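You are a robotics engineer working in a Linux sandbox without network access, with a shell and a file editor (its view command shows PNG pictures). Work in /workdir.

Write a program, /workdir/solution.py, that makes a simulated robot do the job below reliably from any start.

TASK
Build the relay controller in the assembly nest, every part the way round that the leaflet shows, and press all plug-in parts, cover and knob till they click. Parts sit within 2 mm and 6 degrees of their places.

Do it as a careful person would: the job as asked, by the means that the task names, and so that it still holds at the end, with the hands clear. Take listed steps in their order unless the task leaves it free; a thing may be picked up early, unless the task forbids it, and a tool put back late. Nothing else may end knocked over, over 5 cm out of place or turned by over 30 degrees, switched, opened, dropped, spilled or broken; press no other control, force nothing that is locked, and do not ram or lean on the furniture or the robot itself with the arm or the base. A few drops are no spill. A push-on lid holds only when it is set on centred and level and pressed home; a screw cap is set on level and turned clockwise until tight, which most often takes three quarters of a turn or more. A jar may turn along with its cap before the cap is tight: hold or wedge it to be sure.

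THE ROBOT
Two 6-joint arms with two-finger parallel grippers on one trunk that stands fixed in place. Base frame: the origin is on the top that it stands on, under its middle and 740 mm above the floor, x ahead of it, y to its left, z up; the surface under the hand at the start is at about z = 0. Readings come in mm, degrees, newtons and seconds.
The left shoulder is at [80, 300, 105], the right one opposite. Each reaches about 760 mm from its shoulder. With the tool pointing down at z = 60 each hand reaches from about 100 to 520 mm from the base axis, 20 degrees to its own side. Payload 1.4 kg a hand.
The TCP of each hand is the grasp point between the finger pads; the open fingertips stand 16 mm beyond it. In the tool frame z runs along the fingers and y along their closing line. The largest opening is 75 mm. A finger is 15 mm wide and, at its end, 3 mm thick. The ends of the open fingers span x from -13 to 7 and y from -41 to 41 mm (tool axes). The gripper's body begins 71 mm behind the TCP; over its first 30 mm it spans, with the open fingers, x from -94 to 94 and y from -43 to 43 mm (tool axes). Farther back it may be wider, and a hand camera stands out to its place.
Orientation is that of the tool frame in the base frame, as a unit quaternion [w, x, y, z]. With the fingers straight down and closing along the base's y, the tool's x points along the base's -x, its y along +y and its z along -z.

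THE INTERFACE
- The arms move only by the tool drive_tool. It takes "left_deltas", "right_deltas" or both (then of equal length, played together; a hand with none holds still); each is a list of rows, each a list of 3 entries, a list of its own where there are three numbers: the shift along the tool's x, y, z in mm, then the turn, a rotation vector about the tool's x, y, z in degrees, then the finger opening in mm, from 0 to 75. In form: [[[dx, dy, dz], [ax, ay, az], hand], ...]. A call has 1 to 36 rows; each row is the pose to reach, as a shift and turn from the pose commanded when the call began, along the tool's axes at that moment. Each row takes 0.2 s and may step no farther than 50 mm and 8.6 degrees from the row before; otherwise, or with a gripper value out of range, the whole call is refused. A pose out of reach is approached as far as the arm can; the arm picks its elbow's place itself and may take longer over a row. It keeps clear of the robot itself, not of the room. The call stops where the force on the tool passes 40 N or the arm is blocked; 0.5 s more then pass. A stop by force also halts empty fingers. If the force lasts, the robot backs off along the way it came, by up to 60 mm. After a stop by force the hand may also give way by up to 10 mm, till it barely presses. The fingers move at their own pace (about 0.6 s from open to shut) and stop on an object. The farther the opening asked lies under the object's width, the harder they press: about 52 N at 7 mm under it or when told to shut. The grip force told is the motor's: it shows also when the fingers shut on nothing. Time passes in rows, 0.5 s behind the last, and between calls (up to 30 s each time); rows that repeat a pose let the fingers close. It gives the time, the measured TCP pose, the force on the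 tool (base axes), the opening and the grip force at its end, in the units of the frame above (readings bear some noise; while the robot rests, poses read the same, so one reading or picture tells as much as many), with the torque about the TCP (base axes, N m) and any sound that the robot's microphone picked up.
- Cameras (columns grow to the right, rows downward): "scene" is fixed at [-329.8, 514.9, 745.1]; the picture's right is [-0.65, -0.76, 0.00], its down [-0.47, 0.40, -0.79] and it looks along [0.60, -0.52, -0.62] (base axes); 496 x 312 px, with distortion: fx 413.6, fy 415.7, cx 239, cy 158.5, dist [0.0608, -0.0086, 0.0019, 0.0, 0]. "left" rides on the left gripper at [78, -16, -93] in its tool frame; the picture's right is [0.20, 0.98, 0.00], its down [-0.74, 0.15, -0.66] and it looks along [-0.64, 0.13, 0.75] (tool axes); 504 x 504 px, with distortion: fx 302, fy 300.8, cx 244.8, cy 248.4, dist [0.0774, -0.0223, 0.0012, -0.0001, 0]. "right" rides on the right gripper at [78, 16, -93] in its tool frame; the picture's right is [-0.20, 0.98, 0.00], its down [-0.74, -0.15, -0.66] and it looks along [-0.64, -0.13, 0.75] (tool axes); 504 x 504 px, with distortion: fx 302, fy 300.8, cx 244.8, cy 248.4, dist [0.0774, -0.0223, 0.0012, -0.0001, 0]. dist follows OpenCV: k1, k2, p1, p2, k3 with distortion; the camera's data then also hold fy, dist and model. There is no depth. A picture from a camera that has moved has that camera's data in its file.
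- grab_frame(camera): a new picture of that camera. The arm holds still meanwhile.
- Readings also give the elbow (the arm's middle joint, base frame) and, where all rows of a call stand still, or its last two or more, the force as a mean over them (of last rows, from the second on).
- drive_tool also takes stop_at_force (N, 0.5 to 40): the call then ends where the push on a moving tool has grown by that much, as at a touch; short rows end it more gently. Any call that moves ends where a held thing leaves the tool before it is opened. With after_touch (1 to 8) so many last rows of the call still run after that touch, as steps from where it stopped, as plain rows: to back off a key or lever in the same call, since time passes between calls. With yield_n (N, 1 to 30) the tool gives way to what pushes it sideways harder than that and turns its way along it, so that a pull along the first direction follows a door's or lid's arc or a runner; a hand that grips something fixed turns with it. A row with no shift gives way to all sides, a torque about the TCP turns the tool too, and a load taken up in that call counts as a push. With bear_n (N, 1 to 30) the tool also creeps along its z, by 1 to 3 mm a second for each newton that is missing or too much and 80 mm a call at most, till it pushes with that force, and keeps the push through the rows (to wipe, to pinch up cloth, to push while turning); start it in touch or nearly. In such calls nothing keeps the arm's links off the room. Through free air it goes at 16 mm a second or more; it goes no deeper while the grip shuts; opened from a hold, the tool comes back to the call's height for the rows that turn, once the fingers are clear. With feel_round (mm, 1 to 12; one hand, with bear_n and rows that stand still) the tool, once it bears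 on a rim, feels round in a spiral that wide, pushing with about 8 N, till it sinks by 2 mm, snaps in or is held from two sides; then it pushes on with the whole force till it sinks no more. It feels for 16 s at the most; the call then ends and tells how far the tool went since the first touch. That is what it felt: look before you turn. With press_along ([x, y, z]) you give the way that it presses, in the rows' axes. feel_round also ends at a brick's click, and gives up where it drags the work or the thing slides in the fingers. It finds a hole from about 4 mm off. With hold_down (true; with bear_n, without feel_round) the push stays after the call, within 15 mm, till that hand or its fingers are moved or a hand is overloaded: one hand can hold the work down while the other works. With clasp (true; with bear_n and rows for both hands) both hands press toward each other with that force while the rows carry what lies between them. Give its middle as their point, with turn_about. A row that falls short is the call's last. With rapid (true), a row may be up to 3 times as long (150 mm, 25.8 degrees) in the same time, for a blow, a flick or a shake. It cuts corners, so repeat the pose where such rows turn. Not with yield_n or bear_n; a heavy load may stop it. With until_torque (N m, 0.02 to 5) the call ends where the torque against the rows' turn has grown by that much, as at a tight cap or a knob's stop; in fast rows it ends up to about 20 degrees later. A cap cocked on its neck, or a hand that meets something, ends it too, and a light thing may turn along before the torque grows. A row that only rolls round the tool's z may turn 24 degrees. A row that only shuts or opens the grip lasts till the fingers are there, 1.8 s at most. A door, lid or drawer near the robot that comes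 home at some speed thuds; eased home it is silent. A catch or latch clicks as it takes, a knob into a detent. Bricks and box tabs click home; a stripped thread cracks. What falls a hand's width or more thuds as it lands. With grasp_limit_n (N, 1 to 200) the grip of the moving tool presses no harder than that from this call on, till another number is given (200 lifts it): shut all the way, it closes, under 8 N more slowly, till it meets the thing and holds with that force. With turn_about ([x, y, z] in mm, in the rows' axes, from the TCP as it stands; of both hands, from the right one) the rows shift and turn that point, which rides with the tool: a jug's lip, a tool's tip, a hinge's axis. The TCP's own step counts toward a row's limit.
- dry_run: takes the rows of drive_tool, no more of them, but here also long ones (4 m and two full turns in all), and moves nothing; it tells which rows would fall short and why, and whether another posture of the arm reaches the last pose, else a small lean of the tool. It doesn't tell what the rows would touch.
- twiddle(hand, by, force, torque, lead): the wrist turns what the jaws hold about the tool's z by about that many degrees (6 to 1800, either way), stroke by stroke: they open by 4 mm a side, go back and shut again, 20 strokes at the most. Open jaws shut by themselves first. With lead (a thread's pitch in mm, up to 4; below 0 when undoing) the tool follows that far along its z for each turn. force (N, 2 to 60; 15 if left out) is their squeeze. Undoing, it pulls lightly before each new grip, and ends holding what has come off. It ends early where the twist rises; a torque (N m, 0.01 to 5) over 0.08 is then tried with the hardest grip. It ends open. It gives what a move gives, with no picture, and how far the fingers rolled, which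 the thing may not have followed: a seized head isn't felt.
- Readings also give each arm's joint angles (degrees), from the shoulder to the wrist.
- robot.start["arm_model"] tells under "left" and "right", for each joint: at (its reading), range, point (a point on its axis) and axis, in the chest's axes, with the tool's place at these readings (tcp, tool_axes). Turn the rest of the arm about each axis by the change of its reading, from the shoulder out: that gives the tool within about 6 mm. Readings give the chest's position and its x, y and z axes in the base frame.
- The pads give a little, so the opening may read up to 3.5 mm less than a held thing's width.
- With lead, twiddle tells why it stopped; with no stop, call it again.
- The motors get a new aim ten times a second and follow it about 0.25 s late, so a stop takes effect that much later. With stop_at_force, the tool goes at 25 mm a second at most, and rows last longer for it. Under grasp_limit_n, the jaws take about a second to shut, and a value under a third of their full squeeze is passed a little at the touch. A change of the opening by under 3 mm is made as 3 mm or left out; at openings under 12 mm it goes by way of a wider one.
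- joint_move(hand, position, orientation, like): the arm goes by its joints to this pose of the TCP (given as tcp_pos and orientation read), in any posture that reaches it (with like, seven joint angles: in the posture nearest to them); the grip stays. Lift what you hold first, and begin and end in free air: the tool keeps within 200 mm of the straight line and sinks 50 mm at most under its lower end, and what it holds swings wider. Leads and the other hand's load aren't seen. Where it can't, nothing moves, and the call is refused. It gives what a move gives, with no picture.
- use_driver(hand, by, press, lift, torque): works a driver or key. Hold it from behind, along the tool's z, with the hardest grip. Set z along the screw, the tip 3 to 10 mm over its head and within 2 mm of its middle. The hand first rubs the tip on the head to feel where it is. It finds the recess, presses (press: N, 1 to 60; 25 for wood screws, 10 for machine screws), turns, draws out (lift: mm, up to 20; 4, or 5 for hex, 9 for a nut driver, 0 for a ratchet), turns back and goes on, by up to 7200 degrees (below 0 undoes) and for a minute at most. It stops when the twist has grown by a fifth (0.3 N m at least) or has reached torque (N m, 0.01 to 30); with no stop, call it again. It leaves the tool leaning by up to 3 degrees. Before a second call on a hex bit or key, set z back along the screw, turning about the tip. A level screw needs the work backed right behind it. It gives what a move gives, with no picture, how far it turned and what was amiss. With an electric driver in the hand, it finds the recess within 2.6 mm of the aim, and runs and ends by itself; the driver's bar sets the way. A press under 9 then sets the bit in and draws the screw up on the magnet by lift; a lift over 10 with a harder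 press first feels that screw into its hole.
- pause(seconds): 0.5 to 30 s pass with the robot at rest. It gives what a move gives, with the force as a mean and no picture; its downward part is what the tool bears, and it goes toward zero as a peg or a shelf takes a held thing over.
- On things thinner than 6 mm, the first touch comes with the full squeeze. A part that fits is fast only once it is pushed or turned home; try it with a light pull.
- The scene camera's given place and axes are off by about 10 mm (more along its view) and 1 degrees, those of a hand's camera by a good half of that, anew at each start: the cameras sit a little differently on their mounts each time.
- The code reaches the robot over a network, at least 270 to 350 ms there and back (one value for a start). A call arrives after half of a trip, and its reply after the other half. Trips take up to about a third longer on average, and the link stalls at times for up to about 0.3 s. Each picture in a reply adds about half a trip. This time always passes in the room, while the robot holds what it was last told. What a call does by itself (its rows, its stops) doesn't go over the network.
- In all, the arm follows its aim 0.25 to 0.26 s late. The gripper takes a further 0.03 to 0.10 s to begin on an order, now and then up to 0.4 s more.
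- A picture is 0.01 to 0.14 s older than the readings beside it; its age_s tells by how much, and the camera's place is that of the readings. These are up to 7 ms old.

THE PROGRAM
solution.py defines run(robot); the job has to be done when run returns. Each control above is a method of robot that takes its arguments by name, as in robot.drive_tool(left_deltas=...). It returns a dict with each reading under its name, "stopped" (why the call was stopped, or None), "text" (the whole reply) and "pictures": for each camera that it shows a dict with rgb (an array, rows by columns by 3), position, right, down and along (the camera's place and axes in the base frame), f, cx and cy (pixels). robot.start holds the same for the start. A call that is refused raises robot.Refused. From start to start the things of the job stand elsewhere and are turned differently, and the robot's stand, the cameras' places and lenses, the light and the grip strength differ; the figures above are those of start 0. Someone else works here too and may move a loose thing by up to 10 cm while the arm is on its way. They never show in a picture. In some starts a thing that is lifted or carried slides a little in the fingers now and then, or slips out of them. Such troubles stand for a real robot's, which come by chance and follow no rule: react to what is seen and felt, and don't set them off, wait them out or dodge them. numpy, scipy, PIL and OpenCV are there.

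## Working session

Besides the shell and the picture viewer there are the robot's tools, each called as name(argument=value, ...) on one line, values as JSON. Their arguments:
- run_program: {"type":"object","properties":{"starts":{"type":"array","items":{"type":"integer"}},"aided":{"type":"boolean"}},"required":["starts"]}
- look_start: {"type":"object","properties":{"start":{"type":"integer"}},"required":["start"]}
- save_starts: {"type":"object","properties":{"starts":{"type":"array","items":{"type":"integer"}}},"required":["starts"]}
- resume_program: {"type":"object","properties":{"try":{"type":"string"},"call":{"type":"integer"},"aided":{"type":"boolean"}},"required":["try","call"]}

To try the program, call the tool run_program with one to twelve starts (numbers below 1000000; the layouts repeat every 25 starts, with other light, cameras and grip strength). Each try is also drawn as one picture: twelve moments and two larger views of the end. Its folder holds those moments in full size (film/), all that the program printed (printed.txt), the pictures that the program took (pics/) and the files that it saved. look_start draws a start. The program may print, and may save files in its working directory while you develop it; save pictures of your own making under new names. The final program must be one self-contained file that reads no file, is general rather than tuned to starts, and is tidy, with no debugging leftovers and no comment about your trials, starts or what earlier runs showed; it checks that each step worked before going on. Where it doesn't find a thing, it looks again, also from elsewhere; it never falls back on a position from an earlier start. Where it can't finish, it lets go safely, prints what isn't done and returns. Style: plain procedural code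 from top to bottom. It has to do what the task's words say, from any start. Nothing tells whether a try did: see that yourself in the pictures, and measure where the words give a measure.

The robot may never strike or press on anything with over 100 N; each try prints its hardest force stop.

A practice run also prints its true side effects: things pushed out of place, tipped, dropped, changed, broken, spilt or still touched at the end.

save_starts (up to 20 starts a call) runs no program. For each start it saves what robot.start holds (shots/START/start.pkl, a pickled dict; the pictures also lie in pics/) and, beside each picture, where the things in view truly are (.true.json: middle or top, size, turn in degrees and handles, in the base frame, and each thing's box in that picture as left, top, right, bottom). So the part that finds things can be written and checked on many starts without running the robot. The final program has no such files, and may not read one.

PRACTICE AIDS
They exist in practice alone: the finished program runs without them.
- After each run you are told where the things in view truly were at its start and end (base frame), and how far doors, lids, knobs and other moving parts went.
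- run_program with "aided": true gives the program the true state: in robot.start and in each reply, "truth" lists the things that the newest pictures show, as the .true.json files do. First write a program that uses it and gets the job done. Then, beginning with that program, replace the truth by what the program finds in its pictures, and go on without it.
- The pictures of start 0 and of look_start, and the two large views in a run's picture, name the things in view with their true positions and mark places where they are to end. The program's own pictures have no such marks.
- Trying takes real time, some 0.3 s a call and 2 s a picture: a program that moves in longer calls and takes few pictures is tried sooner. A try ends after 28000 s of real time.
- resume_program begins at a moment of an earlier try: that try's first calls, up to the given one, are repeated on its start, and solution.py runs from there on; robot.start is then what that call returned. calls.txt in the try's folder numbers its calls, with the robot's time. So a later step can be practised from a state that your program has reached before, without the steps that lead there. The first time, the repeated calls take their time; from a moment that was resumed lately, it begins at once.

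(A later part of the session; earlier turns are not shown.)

```bash
cd /workdir; cat src/20_arms.py src/60_motion.py
```

```text
# ---------------------------------------------------------------- the arms

SIDE = {"left": 1, "right": -1}
OTHER = {"left": "right", "right": "left"}
LOWEST = np.radians([-148, -88, 2, -88, 2, -118])
HIGHEST = np.radians([173, 118, 175, 88, 178, 118])
JOINT_AXES = [2, 1, 1, 1, 0, 2]
SHOULDER, UPPER_ARM, FOREARM, WRIST, HAND = 20, 264, (-60, 0, 245), 74, (44, 0, 166.3)
LINK_MASSES = [(1, (0, 0, 132), 1.4), (2, (-30, 0, 122), 1.0), (3, (0, 0, 37), 0.45),
               (5, (0, 0, 16), 0.4), (5, (9, 0, 86), 0.8)]
MOUNT = {hand: pose(nearest_rotation(np.array([[0.2027 * s, -0.7387, -0.6428], [0.9792, 0.1529 * s, 0.1330 * s],
                                               [0, -0.6564, 0.7544]])), (77.5, -16 * s, -92.8))
         for hand, s in SIDE.items()}
SAG = np.radians([0, 0.035, 0.1, 0.33, 0.66, 0.07])

# What is learnt about each arm: its stand's pose, joint offsets, sag per N m and the camera's seat.
STAND, OFFSETS, GIVE, SEAT = slice(0, 6), slice(6, 12), slice(12, 18), slice(18, 24)

# Everything that the program knows at the moment; filled in by begin().
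NOW = {}


def joint_signs(hand):
    return np.array([-SIDE[hand], 1, 1, 1, -SIDE[hand], -SIDE[hand]])


def chain(hand, q):
    """The frames of the six joints and of the tool, for an arm that is exactly as read."""
    angles = joint_signs(hand) * (q - [0, 0, 0, 0, np.pi / 2, 0])
    places = [(60, 300 * SIDE[hand], 105), (SHOULDER, 0, 0), (0, 0, UPPER_ARM), FOREARM, (0, 0, WRIST), (0, 0, 0)]
    frames = [np.eye(4)]
    for axis, angle, place in zip(JOINT_AXES, angles, places):
        frames.append(frames[-1] @ hinge(axis, angle, place))
    return np.array(frames[1:] + [frames[-1] @ shift(*HAND)])


def unchain(hand, T, slack=0.0):
    """The joint angles of chain() for a tool pose, or None if it is too far off."""
    wrist = T[:3, 3] - T[:3, :3] @ HAND - (60, 300 * SIDE[hand], 105)
    heading = np.arctan2(wrist[1], wrist[0])
    R = hinge(2, -heading)[:3, :3] @ T[:3, :3]
    pitch = np.arctan2(R[0, 2], R[2, 2])
    out = np.hypot(wrist[0], wrist[1]) - SHOULDER - WRIST * np.sin(pitch)
    up = wrist[2] - WRIST * np.cos(pitch)
    forearm = np.hypot(FOREARM[0], FOREARM[2])
    cosine = (out ** 2 + up ** 2 - UPPER_ARM ** 2 - forearm ** 2) / (2 * UPPER_ARM * forearm)
    if abs(cosine) > 1 + slack:
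        return None
    bend = np.arccos(np.clip(cosine, -1, 1))
    lean = np.arctan2(out, up) - np.arctan2(forearm * np.sin(bend), UPPER_ARM + forearm * np.cos(bend))
    elbow = bend - np.arctan2(FOREARM[0], FOREARM[2])
    nod = (pitch - lean - elbow + np.pi) % (2 * np.pi) - np.pi
    angles = [heading, lean, elbow, nod, np.arcsin(np.clip(-R[1, 2], -1, 1)), np.arctan2(R[1, 0], R[1, 1])]
    return joint_signs(hand) * angles + [0, 0, 0, 0, np.pi / 2, 0]


def joint_axes(hand, frames):
    return frames[np.arange(6), :3, JOINT_AXES] * joint_signs(hand)[:, None]


def gravity_torques(hand, q):
    """N m on each joint from the arm's own weight."""
    frames = chain(hand, q)
    axes = joint_axes(hand, frames)
    torques = np.zeros(6)
    for link, centre, mass in LINK_MASSES:
        lever = (frames[link, :3, :3] @ centre + frames[link, :3, 3] - frames[:6, :3, 3])[:link + 1]
        torques[:link + 1] += 0.00981 * mass * (axes[:link + 1, 1] * lever[:, 0] - axes[:link + 1, 0] * lever[:, 1])
    return torques


def reading_error(hand, q):
    learnt = NOW["learnt"][hand]
    return learnt[OFFSETS] + learnt[GIVE] * gravity_torques(hand, q)


def true_chain(hand, q):
    """Where the joints and the tool are in the world when the joints read q."""
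    return twist(NOW["learnt"][hand][STAND]) @ chain(hand, q + reading_error(hand, q))


def tool_pose(hand, q=None):
    return true_chain(hand, NOW["joints"][hand] if q is None else q)[-1]


def camera_seat(hand):
    return MOUNT[hand] @ twist(NOW["learnt"][hand][SEAT])


def wrist_radius(q):
    """How far the wrist is ahead of the shoulder's upright axis; the robot can't follow a path across that axis."""
    upper, fore, last = np.cumsum(q[1:4])
    return SHOULDER + UPPER_ARM * np.sin(upper) + FOREARM[0] * np.cos(fore) + FOREARM[2] * np.sin(fore) + WRIST * np.sin(last)


def distance_from_shoulder(point, hands=tuple(SIDE)):
    return min(np.hypot(point[0] - 80, point[1] - 300 * SIDE[hand]) for hand in hands)


def spare(q):
    """Degrees left to the nearest joint limit, to an elbow so straight that the arm sways, or to the shoulder's axis."""
    return np.degrees(min((q - LOWEST).min(), (HIGHEST - q).min(), q[2] - np.radians(40), (wrist_radius(q) - 55) / 200))


def joints_for(hand, T, margin=2.0):
    """The joint readings at which the tool truly has pose T, or None if that is out of reach."""
    true = unchain(hand, inverse(twist(NOW["learnt"][hand][STAND])) @ T)
    if true is None or spare(true) < margin - 8:
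        return None
    q = true - reading_error(hand, true - reading_error(hand, true))
    return q if spare(q) >= margin else None


def read_pose(reply, hand):
    w, x, y, z = reply[hand + "_orientation"]
    return pose(Rotation.from_quat([x, y, z, w]).as_matrix(), reply[hand + "_tcp_pos"])


def note(reply):
    NOW["reply"] = reply
    NOW["clicks"] += any(sound in str(reply.get("heard")) for sound in ("snap", "click"))
    say("      heard", reply["heard"]) if "heard" in reply else None
    for hand in SIDE:
        NOW["joints"][hand] = unchain(hand, read_pose(reply, hand), slack=1)
        NOW["gap"][hand] = reply[hand + "_finger_gap"]
    return reply


def in_between(hand, path):
    """The joint path cut up into steps that drive_tool takes as rows, slower near both ends."""
    fine = [a + (b - a) * f for a, b in zip(path, path[1:]) for f in np.arange(1, 41) / 40]
    fine = np.array([path[0]] + fine)
    tools = [chain(hand, q)[-1] for q in fine]
    lengths = [max(mm / 44, degrees / 7.8, 1e-6) for mm, degrees in map(apart, tools, tools[1:])]
    way = np.concatenate([[0], np.cumsum(lengths)])
    steps = np.minimum(1.0, np.minimum(np.arange(1, 999) * 0.4, 1))
    count = next(n for n in range(1, 999) if np.minimum(steps[:n], steps[:n][::-1]).sum() >= way[-1])
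    marks = np.cumsum(np.minimum(steps[:count], steps[:count][::-1]))
    return list(np.stack([np.interp(marks / marks[-1] * way[-1], way, joint) for joint in fine.T], 1))


def send(rows, opening=None, **options):
    """Commands rows of joint angles for one or both hands; tells why the motion was cut short, if it was."""
    for hand, path in rows.items():
        mm, degrees = apart(chain(hand, NOW["command"][hand])[-1], chain(hand, path[0])[-1])
        rows[hand] = [*np.linspace(NOW["command"][hand], path[0], int(max(mm / 45, degrees / 8)) + 2)[1:], *path[1:]]
    count = max(map(len, rows.values()))
    for first in range(0, count, 36):
        arguments, ends = {}, {}
        for hand, path in rows.items():
            if opening is not None:
                NOW["opening"][hand] = opening
            back = inverse(chain(hand, NOW["command"][hand])[-1])
            part = [path[min(i, len(path) - 1)] for i in range(first, min(first + 36, count))]
            steps = [untwist(back @ chain(hand, q)[-1]) for q in part]
            arguments[hand + "_deltas"] = [[s[:3].tolist(), np.degrees(s[3:]).tolist(), float(NOW["opening"][hand])]
                                           for s in steps]
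            ends[hand] = part[-1]
        stopped = note(NOW["robot"].drive_tool(**arguments, **options))["stopped"]
        if stopped:
            say("      stopped:", stopped)
            for hand in rows:
                restate(hand)
            return stopped
        NOW["command"].update(ends)
    return None


def restate(hand):
    """Commands the pose that the hand is read at, so that the robot and the program agree on the command."""
    reply = NOW["reply"]
    NOW["command"][hand], NOW["trim"][hand] = NOW["joints"][hand], np.zeros(6)
    try:
        note(NOW["robot"].joint_move(hand=hand, position=reply[hand + "_tcp_pos"], orientation=reply[hand + "_orientation"],
                                     like=reply[hand + "_joint angles"]))
    except NOW["robot"].Refused as refusal:
        print(f"The {hand} arm keeps its old command: {refusal}")


def begin(robot):
    NOW.clear()
    NOW.update(robot=robot, joints={}, gap={}, opening={}, things={}, held={}, registered={}, sightings=[], misses=[], clicks=0, doubt=0,
               chance=np.random.default_rng(0), balance={hand: np.ones(3) for hand in SIDE}, trim={hand: np.zeros(6) for hand in SIDE},
               learnt={hand: np.concatenate([np.zeros(12), SAG, np.zeros(6)]) for hand in SIDE})
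    note(robot.start)
    NOW["command"] = dict(NOW["joints"])
    NOW["opening"] = {hand: min(75, round(NOW["gap"][hand])) for hand in SIDE}
# ---------------------------------------------------------------- moving

class Trouble(Exception):
    """A step went wrong, and has to be tried again."""


class NoWay(Trouble):
    """An arm can't get there without touching something."""


LEVERS = np.array([450, 420, 330, 220, 150, 110])
FRICTION = np.radians([0.18, 0.22, 0.2, 0.3, 0.25, 0.25])
STIFFNESS = np.array([80, 80, 80, 30, 16, 15])
PARKINGS = np.radians([[turn, lean, 80 - lean, 80, 90, 0] for lean in (-28, -10) for turn in (-25, -55, -85)])


def stride(a, b):
    """About how many mm the arm sweeps between two sets of joint angles."""
    return np.linalg.norm((np.asarray(b) - a) * LEVERS, axis=-1)


def route(hand, goal, margin):
    """A path of joint angles from the hand's command to a goal that keeps some margin from everything, or None."""
    start, chance = NOW["command"][hand], NOW["chance"]
    table = np.vstack([surroundings(floor=1.6 * margin), table_of(arm_bulks(OTHER[hand], NOW["joints"][OTHER[hand]]))])
    ends = [(q, arm_leeways(hand, q, table, 60) - 1.5) for q in (start, goal)]

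    def spare_room(q):
        needed = np.min([np.minimum(room + margin ** 2 / 2400 * stride(q, end), margin) for end, room in ends], 0)
        return min((arm_leeways(hand, q, table, 60) - needed).min(), wrist_radius(q) - 45)

    def clear(a, b):
        done, length = 0, stride(a, b) + 1e-6
        while done < length:
            room = spare_room(a + (b - a) * done / length)
            if room < 0:
                return False
            done += 5 + 0.8 * room
        return True

    if clear(start, goal):
        return [start, goal]
    vias = [joints_for(hand, T) for q in (start, goal) for tool in [tool_pose(hand, q)]
            for T in (tool @ shift(z=-50), raised(tool, 45), raised(tool, 100))]
    vias += [(start + goal) / 2 - np.radians([0, lift, 0, 0, 0, 0]) for lift in (8, 20)]
    trees = [[start]], [[goal]]
    for attempt in range(100):
        via = vias[attempt] if attempt < len(vias) else (chance.dirichlet([0.6, 0.6, 0.4]) @ [start, goal, PARKINGS[0]]
                                                        + chance.normal(0, chance.uniform(0.05, 0.4), 6))
        if via is None or spare(via) < 2 or spare_room(via) < 0:
            continue
        links = [next((path for path in sorted(tree, key=lambda p: stride(p[-1], via))[:3] if clear(path[-1], via)), None) for tree in trees]
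        if all(links):
            path, short = links[0] + [via] + links[1][::-1], [0]
            while short[-1] < len(path) - 1:
                short.append(next(k for k in range(len(path) - 1, 0, -1) if k == short[-1] + 1 or clear(path[short[-1]], path[k])))
            return [path[k] for k in short]
        for tree, path in zip(trees, links):
            if path:
                tree.append(path + [via])
    return None


def travel(hand, goal, opening=None):
    """Goes through free air to some joint angles, after parking the other arm if it is in the way."""
    other = OTHER[hand]
    ends = [table_of(arm_bulks(hand, q)) for q in (NOW["joints"][hand], goal)]

    def room(q):
        return min(leeway(arm_bulks(other, q), table, 80) for table in ends)

    if other not in NOW["held"] and room(NOW["joints"][other]) < 70:
        clear = [q for q in PARKINGS if arm_leeways(other, q, surroundings()).min() > 25]
        best = max(clear + [NOW["joints"][other]], key=room)
        if room(best) > room(NOW["joints"][other]) + 10:
            drive(other, best)
    if other not in NOW["held"] and route(hand, goal, 22) is None and stride(NOW["joints"][other], PARKINGS).min() > 30:
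        drive(other, PARKINGS[0])
    drive(hand, goal, opening)


def drive(hand, goal, opening=None):
    path = next(filter(None, (route(hand, goal, margin) for margin in (22, 14, 8))), None)
    if path is None:
        raise NoWay(f"there is no clear way for the {hand} arm")
    NOW["trim"][hand] = np.zeros(6)
    stopped = send({hand: [row for leg in zip(path, path[1:]) for row in in_between(hand, leg)]}, opening)
    if not stopped and stride(NOW["joints"][hand], goal) > 8:
        say("   short by", round(stride(NOW["joints"][hand], goal)))
        restate(hand)
        if stride(NOW["joints"][hand], goal) < 60:
            stopped = send({hand: in_between(hand, [NOW["joints"][hand], goal])})
    if stopped or stride(NOW["joints"][hand], goal) > 14:
        restate(hand)
        raise Trouble(f"the {hand} arm was stopped on its way: {stopped}")


def line_rows(hand, T, step):
    """Rows that take the tool straight to T, about step mm at a time, each leading by the joints' friction."""
    first = NOW["joints"][hand]
    origin = tool_pose(hand)
    change = untwist(inverse(origin) @ T)
    count = int(max(np.linalg.norm(change[:3]) / step, np.degrees(np.linalg.norm(change[3:])) / min(6, step / 2))) + 1
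    rows = [joints_for(hand, origin @ twist(change * (k + 1) / count), -0.5) for k in range(count)]
    if any(q is None for q in rows):
        raise Trouble(f"the {hand} arm can't reach that far")
    return [q + NOW["trim"][hand] + FRICTION * np.tanh((q - first) / np.radians(0.15)) for q in rows]


def glide(hand, T, step=12, opening=None, **options):
    return send({hand: line_rows(hand, T, step)}, opening, **options)


def settle(hand, T, points, slack, axis=(0, 0, 1)):
    """Goes to a tool pose nearby, again and again till some points of the tool frame stray from an axis by less than slack."""
    for _ in range(7):
        if glide(hand, T, 9):
            raise Trouble(f"the {hand} hand was stopped")
        miss = moved(T, points) - moved(tool_pose(hand), points)
        if np.linalg.norm(miss - 0.6 * np.outer(miss @ axis, axis), axis=1).max() < slack:
            break
        NOW["trim"][hand] = (0.85 * NOW["trim"][hand] + 0.35 * (joints_for(hand, T, -1) - NOW["joints"][hand])).clip(-0.015, 0.015)
    say("   settled", _, miss.mean(0))


def bend(hand, q, point):
    """The change of the joints' command with which a point of the tool frame presses straight down with 1 N."""
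    frames = true_chain(hand, q)
    torques = np.cross(joint_axes(hand, frames), moved(frames[-1], point) - frames[:6, :3, 3]) @ (0, 0, -0.001)
    return torques * (1 / STIFFNESS + SAG)


def push(hand, point, forces):
    """Presses straight down at a point of the tool frame and lets off again, with one force after the other till it clicks."""
    start, per_newton = NOW["command"][hand], bend(hand, NOW["joints"][hand], point)
    for force in forces:
        shares = [*np.linspace(0, 1, force // 4 + 2)[1:], 1, 1, 1, 1, 1, 0.7, 0.4, 0.15]
        if send({hand: [start + share * force * per_newton for share in shares]}):
            return
        say("   push", force)
        if NOW["clicks"]:
            break
    restate(hand)


def set_jaws(hand, opening, **options):
    send({hand: [NOW["command"][hand]]}, opening, **options)
    for _ in range(3):
        before = NOW["gap"][hand]
        if abs(before - opening) < 2.5:
            break
        send({hand: [NOW["command"][hand]]})
        if abs(NOW["gap"][hand] - before) < 0.5:
            break


DOWN = pitched(180)
STANCES = [pose(Rotation.from_rotvec(np.radians(tilt) * np.array([np.cos(way), np.sin(way), 0])).as_matrix()) @ yawed(yaw) @ DOWN
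           for tilt, ways in ((0, 1), (18, 6), (36, 8), (54, 8), (72, 8)) for way in np.arange(ways) * 2 * np.pi / ways
           for yaw in range(0, 360, 24)]


AIMS = unit(np.array([(0, -0.4, 1), (-0.42, -0.35, 1), (0.42, -0.35, 1), (-0.5, 0.05, 1), (0.5, 0.05, 1)]))


def viewpoints(hands, target, distance, dislike, avoid=()):
    """Some hands with joint angles, the best first, for a clear view of a point in the free part of the picture.

    dislike gives a cost, in mm of travel, for the direction from the point to the camera.
    avoid are more (bulk, pose) to keep clear of and to look past.
    """
    options, found = [], []
    for hand, aim, stance in itertools.product(hands, AIMS, STANCES):
        camera = stance @ camera_seat(hand)
        toward = -camera[:3, :3] @ aim
        if toward[2] > 0.35:
            cost = dislike(toward) + 200 * abs(aim[0])
            options += [(cost + 600 * abs(far - 1), hand, stance, target + toward * distance * far - camera[:3, 3])
                        for far in (0.85, 1, 1.2, 1.5, 1.9)]
    tall = [(SHAPES[t["kind"]]["bulk"], t["pose"]) for t in NOW["things"].values() if SHAPES[t["kind"]]["corners"][-1, 2] > 36]
    table = np.vstack([surroundings(), table_of([(FIXTURES, np.eye(4)), *avoid])])
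    blockers = table_of([(bulk, T) for bulk, T in [(FIXTURES, np.eye(4)), *avoid, *tall]
                         if bulk["padding"] or np.linalg.norm((T @ bulk["middle"])[:3] - target) > 90])
    for cost, hand, stance, place in sorted(options, key=lambda option: option[0]):
        T = pose(stance[:3, :3], place)
        q = joints_for(hand, T, 4) if place[2] > 35 else None
        if q is not None:
            eye = (T @ camera_seat(hand))[:, 3]
            sight = np.linspace(np.append(target + 50 * unit(eye[:3] - target), 1), eye, 30)
            if (blockers @ sight.T).max(1).min() > 5 and arm_leeways(hand, q, np.vstack([table, PILLARS[OTHER[hand]]["planes"]])).min() > 22:
                found.append((cost + 0.45 * stride(q, NOW["joints"][hand]), hand, q))
        if len(found) == 40 or found and cost > min(option[0] for option in found):
            break
    return [option[1:] for option in sorted(found, key=lambda option: option[0])]


def go_to_one(postures, opening=None):
    """Goes to the first of some (hand, joint angles) that there is a way to; gives that hand, or None."""
    for hand, q in postures[:1] + postures[1::4][:3]:
        try:
            travel(hand, q, opening)
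            return hand
        except NoWay:
            continue
    return None


def look_at(target, distance, dislike=lambda toward: 300 * abs(toward[2] - 0.9)):
    """A picture of a place from a free hand, or None if there is nowhere to look from."""
    hand = go_to_one(viewpoints([hand for hand in SIDE if hand not in NOW["held"]], np.array(target, float), distance, dislike))
    return hand and snap(hand)
```

```bash
cd /workdir; cat src/85_handling.py
```

```text
# ---------------------------------------------------------------- handling

FINGERTIPS = np.array([(0, 0, 16.0)])


def follow_hands():
    for hand, thing in NOW["held"].items():
        thing["pose"] = tool_pose(hand) @ thing["grip"]


def sight(thing, picture, spread=(2.5, 2.5, 1.5, 1, 1, 2)):
    """A thing's pose as one picture shows it; the known pose if something stands in the way of the view."""
    follow_hands()
    T, quality, sightings = fit(views_of(thing["name"], [picture]), SHAPES[thing["kind"]], thing["pose"], spread, (7, 4, 2.5, 1.4, 0.8))
    say("   sight q %.2f" % quality, [s["sought"] for s in sightings])
    if sum(s["sought"] for s in sightings) < 15:
        return thing["pose"]
    if quality < 0.35:
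        raise Trouble(f"the {thing['name']} isn't where it was")
    return T


def sight_held(hand, pictures=()):
    """Learns how a thing sits between the fingers, even if it has slid: from some pictures, or from a new one of that hand.

    Tells whether the thing was seen there.
    """
    pictures = pictures or [snap(hand)]
    thing, pads = held_by(hand), tool_pose(hand) @ shift(z=10)
    follow_hands()
    shape, views, fits, stereo = SHAPES[thing["kind"]], views_of(thing["name"], pictures), [], len(pictures) > 1
    firm = (2, 2, 2, 1, 1.5, 1) if stereo else (2, 0.6, 2, 0.7, 0.5, 0.7)
    line = unit(middle_of(thing) - views[0][1][:3, 3])
    starts = [thing["pose"], thing["pose"], tool_pose(hand) @ thing["first grip"]]
    starts += [shift(*depth * line) @ thing["pose"] for depth in (-4, 4, -8, 8) if stereo]
    starts += [pads @ twist(NOW["chance"].normal(size=6) * (4, 0, 4, 0, 0.15, 0)) @ inverse(pads) @ starts[k % 3] for k in range(9)]
    for attempt, start in enumerate(starts):
        T, quality, sightings = fit(views, shape, start, (3, firm[1], 3, 2, 5, 2) if attempt else firm,
                                    (7, 4, 2.5, 1.4, 0.8), pads, (0.25, 2.5, 0.3))
        doubt = bool(attempt) + (apart(T, thing["pose"])[1] / (10 if stereo else 4)) ** 2
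        colours = gain(views, shape, T)[0] if thing["kind"] in TOPPLERS else 0
        fits.append((colours + edge_merit(sightings) - min(shape["radius"], 30) * doubt, T, quality, sightings))
        if attempt and least_share(fits[0][3]) > 0.66:
            break
    _, T, quality, sightings = max(fits, key=lambda result: result[0])
    say("   held q %.2f" % quality, [round(float(s["found"] / s["sought"]), 2) for s in sightings], np.round(untwist(inverse(pads) @ T @ inverse(thing["pose"]) @ pads) * [1, 1, 1, 57, 57, 57], 1), len(fits))
    if quality > 0.3:
        thing.update(pose=T, grip=inverse(tool_pose(hand)) @ T)
    return quality > 0.3


def check_held(hand, pictures=()):
    if not sight_held(hand, pictures):
        raise Trouble(f"the {NOW['held'][hand]['name']} doesn't sit between the fingers as it should")


def sunk(thing, T):
    """Where a thing would first touch something if it sank straight down from T."""
    table = surroundings([thing])
    while leeway([(SHAPES[thing["kind"]]["bulk"], T)], table) > 0.5:
        T = raised(T, -1)
    return T


def held_by(hand):
    """The thing that a hand holds. If it has slipped out, it is thought to lie below the hand."""
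    thing = NOW["held"][hand]
    if NOW["gap"][hand] < 0.5 * thing["width"]:
        T = tool_pose(hand) @ thing["grip"]
        del NOW["held"][hand]
        record(thing["name"], sunk(thing, T if T[2, 2] > 0.9 else shift(*T[:3, 3]) @ RESTS[thing["kind"]][0]))
        raise Trouble(f"the {thing['name']} slipped out of the fingers")
    return thing


def reach(hand, T, opening=None):
    """Goes through free air to a tool pose."""
    q = joints_for(hand, T, 0)
    if q is None:
        raise Trouble(f"the {hand} arm can't reach that far")
    if stride(q, NOW["joints"][hand]) > 40:
        travel(hand, q, opening)
    else:
        glide(hand, T, opening=opening)


def close_on(thing, way):
    """Brings the open fingers round a thing, by sight, and closes them; gives its pose in the tool frame."""
    hand, T = way["hand"], thing["pose"]
    for _ in range(3):
        reach(hand, T @ way["tool"] @ shift(z=-HOVER), way["opening"])
        T = sight(thing, snap(hand), (4, 4, 4, 0.7, 0.7, 0.7) if "grip" in thing else (2.5, 2.5, 1, 0.7, 0.7, 1.5))
        off = untwist(inverse(tool_pose(hand) @ shift(z=HOVER)) @ T @ way["tool"])
        say("   hover", np.round(off * [1, 1, 1, 57, 57, 57], 1))
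        if np.linalg.norm(off[:2]) < 7:
            break
    tool = T @ way["tool"]
    settle(hand, tool @ shift(z=-19), FINGERTIPS, 1.8, tool[:3, 2])
    for short in (0, 3.5):
        glide(hand, tool @ shift(z=-short), 7)
        if 2 < apart(tool @ shift(z=-short), tool_pose(hand))[0] < 6:
            glide(hand, tool @ shift(z=-short))
        off = untwist(inverse(tool) @ tool_pose(hand))
        if off[2] < -6 or abs(off[0]) > 4.5:
            break
        set_jaws(hand, 0, grasp_limit_n=45)
        say("   closed", np.round(off * [1, 1, 1, 57, 57, 57], 1), NOW["gap"][hand], way["width"])
        if -4 < NOW["gap"][hand] - way["width"] < 1:
            return shift(-off[0], 0, -off[2]) @ inverse(way["tool"])
        if "grip" not in thing:
            break
        set_jaws(hand, way["opening"])
    draw_back(hand, way["opening"], HOVER)
    raise Trouble(f"the fingers missed the {thing['name']}")


def draw_back(hand, opening, distance):
    set_jaws(hand, opening)
    glide(hand, tool_pose(hand) @ shift(z=-distance))


def take(thing, way):
    """Picks a thing up."""
    hand = way["hand"]
    grip = close_on(thing, way)
    NOW["held"][hand] = record(thing["name"], thing["pose"])
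    NOW["held"][hand].update({"grip": grip, "first grip": grip, "width": way["width"]})
    glide(hand, raised(tool_pose(hand), 25))
    check_held(hand)


def pass_on(giver, place, taking):
    """Passes the held thing to the other hand."""
    thing = held_by(giver)
    reach(giver, place @ inverse(thing["grip"]))
    check_held(giver)
    grip = close_on(thing, taking)
    opening = thing["width"] + 12
    thing.update({"grip": grip, "first grip": grip, "width": taking["width"]})
    NOW["held"] = {taking["hand"]: thing}
    draw_back(giver, opening, HOVER)
    check_held(taking["hand"])


def let_go(hand, T):
    """Opens the fingers and draws them back; the thing is thought to stay at T."""
    thing = NOW["held"].pop(hand)
    placed = record(thing["name"], T)
    draw_back(hand, thing["width"] + 7, 20)
    return placed


def lay_down(hand, T):
    reach(hand, raised(T, 25) @ inverse(held_by(hand)["grip"]))
    sight_held(hand)
    glide(hand, raised(T, -1) @ inverse(held_by(hand)["grip"]), 6)
    let_go(hand, T)


def drag(thing, hand, T, step):
    """Presses on a thing with the shut fingertips and pulls it along."""
    reach(hand, raised(T, 20), 0)
    seen = sight(thing, snap(hand))
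    T = shift(*(seen - thing["pose"])[:3] @ np.append(SHAPES[thing["kind"]]["middle"], 1)) @ T
    settle(hand, raised(T, 9), FINGERTIPS, 2)
    glide(hand, T, 4)
    rows = line_rows(hand, shift(*step) @ tool_pose(hand), 5)
    rows = [(rows[0], force) for force in (2, 4, 6, 8)] + [(q, 8) for q in rows] + [(rows[-1], force) for force in (8, 5, 2, 0)]
    send({hand: [q + force * bend(hand, q, FINGERTIPS[0]) for q, force in rows]})
    record(thing["name"], shift(*0.7 * step) @ thing["pose"])
    glide(hand, tool_pose(hand) @ shift(z=-20) @ shift(*inverse(T)[:3, 2] * 15))
```

```bash
cd /workdir; cat src/70_finding.py
```

```text
# ---------------------------------------------------------------- finding things
# A thing is a dict: its name, kind and pose, the pose in which it would rest at the origin, whether it lies
# flat on the mat, its grip (its pose in the tool frame) while it is held, and whether it is built in.

PARTS = ["base", "board", "yellow relay", "teal relay", "second yellow relay", "fuse", "display", "cover", "knob",
         "orange plug", "green plug"]
LARGE = ("nest", "tray", "board", "cover", "base")
SURVEY = np.radians([[0, -22, 110, 80, 90, 0], [-15, -25, 120, 75, 120, -110], [-35, -35, 110, 80, 75, 60],
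                     [-10, -20, 95, 80, 80, 75], [-10, -10, 80, 80, 55, 110], [-5, -30, 115, 80, 45, 90]])


def kind_of(name):
    return name.replace("second ", "")


def middle_of(thing):
    return moved(thing["pose"], SHAPES[thing["kind"]]["middle"])


def record(name, T, sightings=(), flat=False):
    """Notes a thing at a new place, with what some views told of it."""
    kind = kind_of(name)
    rest = max(RESTS[kind], key=lambda rest: rest[2, :3] @ T[2, :3])
    thing = NOW["things"][name] = dict(name=name, kind=kind, pose=T, rest=rest, flat=flat, built=False)
    NOW["sightings"] += [dict(s, thing=thing) for s in sightings if s["found"] > 0.55 * s["sought"] and s["found"] > 15]
    return thing


def views_of(names, pictures):
    """Views in which all but the named thing or things make up the scene."""
    scene = [(SHAPES[t["kind"]], t["pose"]) for t in NOW["things"].values() if t["name"] not in np.atleast_1d(names)]
    views = []
    for picture in pictures:
        hands = [(finger_shape(gap), tool_pose(hand, q)) for hand, (q, gap) in picture["hands"].items()]
        hands += [(PALM, tool_pose(OTHER[picture["hand"]]))] * bool(NOW["held"])
        views.append((picture, camera_pose(picture), scene + hands))
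    return views


def showing(pictures, point, margin=10):
    """Those pictures in which a point may show."""
    kept = []
    for picture in pictures:
        seen = moved(inverse(camera_pose(picture)), point)
        column, row = project(picture, seen).astype(int)
        if seen[2] > 30 and margin <= min(column, row) and max(column, row) < 504 - margin and not picture["robot"][row, column]:
            kept.append(picture)
    return kept


def hide_others(name, pictures):
    """Hides the known things, so that they aren't taken for the named one."""
    known = [(MARK if t["kind"] == "nest" and name not in LARGE else SHAPES[t["kind"]]["bulk"], t["pose"])
             for t in NOW["things"].values() if t["name"] != name and t["kind"] != "tray"]
    low = [(SHAPES[kind]["bulk"], NOW["things"][kind]["pose"]) for kind in ("nest", "tray") if kind in NOW["things"] and kind != name]
    for picture in pictures:
        picture["hidden"] = picture["robot"] | outline_mask(picture, known, 1)
        picture["ground"] = np.maximum(picture["odds"][..., 0], outline_mask(picture, low, 1) * np.uint8(200))


def variants(kind, T):
    """The poses in which a shape would have about the same outline as at T."""
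    centre = pose(None, SHAPES[kind]["middle"])
    turns = [np.eye(4)] if kind in ("knob", "tray") else [np.eye(4), yawed(180)]
    if kind == "display":
        turns = [yawed(angle) for angle in (0, 90, 180, 270)]
    if kind in TOPPLERS:
        turns = [hinge(0, np.radians(angle)) @ turn for angle in range(0, 360, 180 if kind == "fuse" else 90)
                 for turn in turns[:1 if kind == "fuse" else 2]]
    return [T @ centre @ turn @ inverse(centre) for turn in turns]


def gain(views, shape, T):
    """Square mm of the pictures that a shape at T explains better than what lies behind it, and all that it covers."""
    total, area, step = 0.0, 1e-6, shape["radius"] / 22
    grid = np.mgrid[-25:26, -25:26].reshape(2, -1).T
    grid = grid[np.linalg.norm(grid, axis=1) < 25] * step
    for picture, camera, others in views:
        back = inverse(camera)
        centre = moved(back @ T, shape["middle"])
        points = centre + grid @ Rotation.align_vectors([centre], [(0, 0, 1)])[0].as_matrix().T[:2]
        pixels = project(picture, points)
        column, row = pixels.round().astype(int).clip(0, 503).T
        shown = (pixels > 0).all(1) & (pixels < 503).all(1) & (points[:, 2] > 20) & ~picture["robot"][row, column]
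        if shown.any():
            sights, odds = points[shown] / points[shown, 2:], picture["odds"][row[shown], column[shown]] / 255
            depth, paint, _, _ = cast([(shape, back @ T)], sights)
            behind, backdrop, _, _ = cast(overlapping(picture, [(s, back @ P) for s, P in others], pixels[shown]), sights)
            front = np.flatnonzero(depth < behind)
            total += (odds[front, paint[front]] - odds[front, backdrop[front]]).sum() * step ** 2
            area += len(front) * step ** 2
    return total, area


def edge_merit(sightings):
    """How well a fitted pose explains the edges of some views, on the scale of gain()."""
    return sum((s["found"] - 0.5 * s["sought"]) * s["seen"][2, 3] / 60 for s in sightings)


def identify(name, pictures, seeds, spread=(4, 4, 3, 10, 10, 10)):
    """Fits every variant of some rough poses: (score, pose, quality, sightings) for each, the best first."""
    kind, views = kind_of(name), views_of(name, pictures)
    shape, results = SHAPES[kind], []
    for k, seed in enumerate(seeds):
        if any(mm < 4 and degrees < 15 for T in seeds[:k] for mm, degrees in (apart(T, V) for V in variants(kind, seed))):
            continue
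        for start in variants(kind, seed):
            T, quality, sightings = fit(views, shape, start, spread, (5, 3, 1.8, 1.2, 0.8))
            results.append((gain(views, shape, T)[0] + edge_merit(sightings), T, quality, sightings))
    return sorted(results, key=lambda result: -result[0])


def search(name, pictures, near=None):
    """The most likely pose of a thing in some pictures, or None."""
    hide_others(name, pictures)
    kind, rated = kind_of(name), [(0.5, None)]
    shape = SHAPES[kind]
    for T, score in hunt(pictures, kind, near, (4, 4) if kind in LARGE else (8, 16), 3000 if near is None else 1500, 24)[:10]:
        middle = moved(T, shape["middle"])
        in_reach = name not in PARTS or distance_from_shoulder(middle) < 820
        if score > 0.15 and in_reach and all(np.linalg.norm(middle[:2] - miss[:2]) > 30 for missed, miss in NOW["misses"] if missed == name):
            better, area = gain(views_of(name, showing(pictures, middle)), shape, T)
            rated += [(score + better / area + 0.1, T)] * int(better > 0.05 * area)
    return max(rated, key=lambda r: r[0])[1]


def find_large(name, pictures):
    """Finds a large thing in single pictures, while the arms' errors are still unknown."""
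    hide_others(name, pictures)
    found = []
    for picture in pictures:
        seeds = [T for T, score in hunt([picture], name, slack=(15, 3), tries=1500, keep=15)[:2] if score > 0.25]
        for seed in seeds:
            best = identify(name, [picture], [seed], (10, 10, 15, 3, 3, 4))[0]
            if best[2] > 0.75:
                found.append(best)
                break
    alike = [[r for r in found if apart(r[1], T)[0] < 70 and apart(r[1], T)[1] < 15] for _, T, _, _ in found]
    best = max(alike, key=lambda group: sum(r[3][0]["found"] for r in group), default=None)
    if best:
        record(name, best[0][1], [r[3][0] for r in best], flat=True)


def find_leaflet(pictures):
    """The leaflet stands somewhere behind the nest, and faces it."""
    hide_others("leaflet", pictures)
    T = NOW["things"]["nest"]["pose"] @ shift(y=300)
    for reach in (140, 25):
        steps = np.linspace(-reach, reach, 15)
        poses = np.array([T @ shift(x, y) @ yawed(turn) for x in steps for y in steps for turn in steps[1::3] / 20])
        scores = likeness(pictures, SHAPES["leaflet"], poses)
        T = poses[scores.argmax()]
    fitted, quality, _ = fit(views_of("leaflet", pictures), SHAPES["leaflet"], T, (10, 10, 1, 0.3, 0.3, 2), (9, 6, 4, 2.5, 1.4, 0.8), play=(2, 0, 0.5))
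    record("leaflet", fitted if quality > 0.6 else T)


def survey():
    """Looks all round from safe postures, learns the arms' errors and notes everything that shows; tells if the nest does."""
    for hand in SIDE:
        calibrate_seat(develop(NOW["robot"].start["pictures"][hand], hand))
        restate(hand)
    for turn in (0, 8, -8):
        pictures = []
        for k, q in enumerate(SURVEY + np.radians([turn, 0, 0, 0, turn, 0])):
            send({hand: in_between(hand, [NOW["command"][hand], q]) for hand in SIDE}, 0 if k else 35)
            pictures += [snap(hand) for hand in SIDE]
        for picture in pictures[:2]:
            calibrate_seat(picture)
        study(pictures)
        if "nest" in NOW["things"]:
            find_leaflet(pictures)
            gather(["bin"] + PARTS, pictures)
            mark("survey")
            return True
    return False


def study(pictures):
    """Finds the large things, and from them the arms' errors."""
    for picture in pictures:
        cover_robot(picture)
    for name in LARGE:
        find_large(name, pictures)
    calibrate(8)
    for picture in pictures:
        cover_robot(picture)
    for name in [name for name in LARGE if name in NOW["things"]]:
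        old = NOW["things"][name]
        _, T, _, _ = identify(name, pictures, [old["pose"]])[0]
        NOW["sightings"] = [s for s in NOW["sightings"] if s["thing"] is not old]
        record(name, T, [s for view in views_of(name, pictures) for s in fit([view], SHAPES[name], T, (3, 3, 3, 1, 1, 1))[2]
                         if s["found"] > 0.7 * s["sought"]], flat=True)
    calibrate(5)


def gather(names, pictures):
    """Notes those of the named things that are still missing where they most likely show."""
    for name in sorted(names, key=lambda name: name in ("display", "knob")):
        T = None if name in NOW["things"] else search(name, pictures)
        if T is not None:
            record(name, T)


def refresh(picture, skip=None):
    """Learns from the nest in a new picture, and follows the loose things that have been moved."""
    nest = NOW["things"]["nest"]
    for sighting in fit(views_of("nest", [picture]), SHAPES["nest"], nest["pose"], (4, 4, 4, 1, 1, 1))[2]:
        if sighting["found"] > max(60, 0.7 * sighting["sought"]):
            NOW["sightings"].append(dict(sighting, thing=nest))
    for name, thing in list(NOW["things"].items()):
        loose = name in PARTS and name != skip and not thing["built"] and "grip" not in thing
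        if loose and showing([picture], middle_of(thing), 30):
            shape = SHAPES[thing["kind"]]
            better, area = gain(views_of(name, [picture]), shape, thing["pose"])
            T = search(name, [picture], (middle_of(thing), 120)) if better < 0.1 * area and area > 100 else None
            if T is not None and np.linalg.norm(moved(T, shape["middle"]) - middle_of(thing)) > 8:
                record(name, T)


def same_pose(kind, A, B):
    if kind == "knob":
        return np.linalg.norm(A[:3, 3] - B[:3, 3]) < 5
    return any(mm < 6 and degrees < 25 for mm, degrees in [apart(A, B), apart(A, B @ yawed(180))][:2 if kind == "fuse" else 1])


def levelled(thing, eye):
    """The pose at rest on the mat that looks most like a thing's pose from some place."""
    rest, middle, seen = thing["rest"], SHAPES[thing["kind"]]["middle"], middle_of(thing)
    place = eye + (seen - eye) * (moved(rest, middle)[2] - eye[2]) / (seen[2] - eye[2])
    turn = thing["pose"] @ inverse(rest)
    return hinge(2, np.arctan2(turn[1, 0] - turn[0, 1], turn[0, 0] + turn[1, 1]), place) @ pose(rest[:3, :3]) @ shift(*-middle)


def note_resting(name, pictures, T, quality, sightings):
    """Notes a thing that was fitted to some pictures; as lying flat if it touches nothing else and looks as good that way."""
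    shape, thing = SHAPES[kind_of(name)], record(name, T)
    start = levelled(thing, camera_pose(pictures[-1])[:3, 3])
    flat = fit(views_of(name, pictures), shape, start, (4, 4, 3, 0.5, 0.5, 4), (5, 3, 1.8, 1.2, 0.8))
    free = leeway([(shape["bulk"], P) for P in (T, start, flat[0])], surroundings([thing], -50)) > 2
    say("   flat", free, "%.2f" % flat[1], flat[0][:3, 3].round(1), flat[0][2, :3].round(2))
    if free and flat[1] > quality - 0.1:
        record(name, flat[0], flat[2], abs(moved(flat[0], shape["middle"])[2] - moved(start, shape["middle"])[2]) < 5)
    else:
        record(name, T, sightings)
    calibrate()


def examine(name):
    """Looks at a thing closely, from several sides, till its pose is beyond doubt; tells whether it was found."""
    kind, pictures, sides, blanks = kind_of(name), [], [], 0
    shape = SHAPES[kind]
    for _ in range(6):
        thing = NOW["things"][name]
        middle, top = middle_of(thing), thing["pose"][:3, 2] * (kind in TOPPLERS)

        def dislike(toward):
            likest = max([toward @ side for side in sides], default=0)
            return 400 * abs(toward[2] - (0.75 if sides else 0.9)) + 900 * max(0, likest - 0.65) - 200 * (toward @ top) * bool(sides)

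        picture = look_at(middle, max(2.2 * shape["radius"], 150 if pictures else 190 + 50 * blanks), dislike)
        if picture is None:
            return False
        sides.append(unit(camera_pose(picture)[:3, 3] - middle))
        refresh(picture, name)
        for group in [pictures + [picture], [picture]][:1 + bool(pictures)]:
            seed = search(name, group, (middle, 125))
            seeds = [thing["pose"]] + [seed] * (seed is not None)
            results = identify(name, group, seeds + [seeds[-1] @ shift(x) for x in (-36, -24, -12, 12, 24, 36) if name in LARGE])
            if any(s["view"] == len(group) - 1 and s["found"] > 0.42 * s["sought"] for s in results[0][3]):
                break
        else:
            say("  ", name, "blank %.2f" % results[0][2])
            blanks += 1
            if blanks > 1 + len(pictures):
                return False
            continue
        pictures = group
        score, T, quality, sightings = results[0]
        lead = score - max([r[0] for r in results if not same_pose(kind, r[1], T)], default=-1e3)
        say("  ", name, len(pictures), picture["hand"], "q %.2f lead %.0f" % (quality, lead), T[:3, 3].round(1), T[2, :3].round(2))
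        if quality > 0.5 and lead > 30 and len(pictures) > 1:
            note_resting(name, pictures, T, quality, sightings)
            return True
        record(name, T)
    return False


def look_around(name):
    """Searches the mat, spot by spot, for a thing that is missing."""
    nest = NOW["things"]["nest"]["pose"]
    spots = moved(nest, np.array([(x, y, 0.0) for y in (0, -170, 150, 290) for x in (0, 220, -220, 440, -440)]))
    for spot in spots[(spots[:, 0] > 30) & (np.linalg.norm(spots, axis=1) < 900)]:
        picture = look_at(spot + NOW["chance"].normal(0, 25, 3) * (1, 1, 0), 280)
        gather(PARTS, [picture] if picture else [])
        if name in NOW["things"]:
            return


def locate(name):
    """The named thing, with its pose just seen."""
    for _ in range(4):
        if name not in NOW["things"]:
            look_around(name)
        if name in NOW["things"]:
            if examine(name):
                return NOW["things"][name]
            NOW["misses"].append((name, middle_of(NOW["things"].pop(name))))
    NOW["misses"].clear()
    raise Trouble(f"the {name} can't be found")
```

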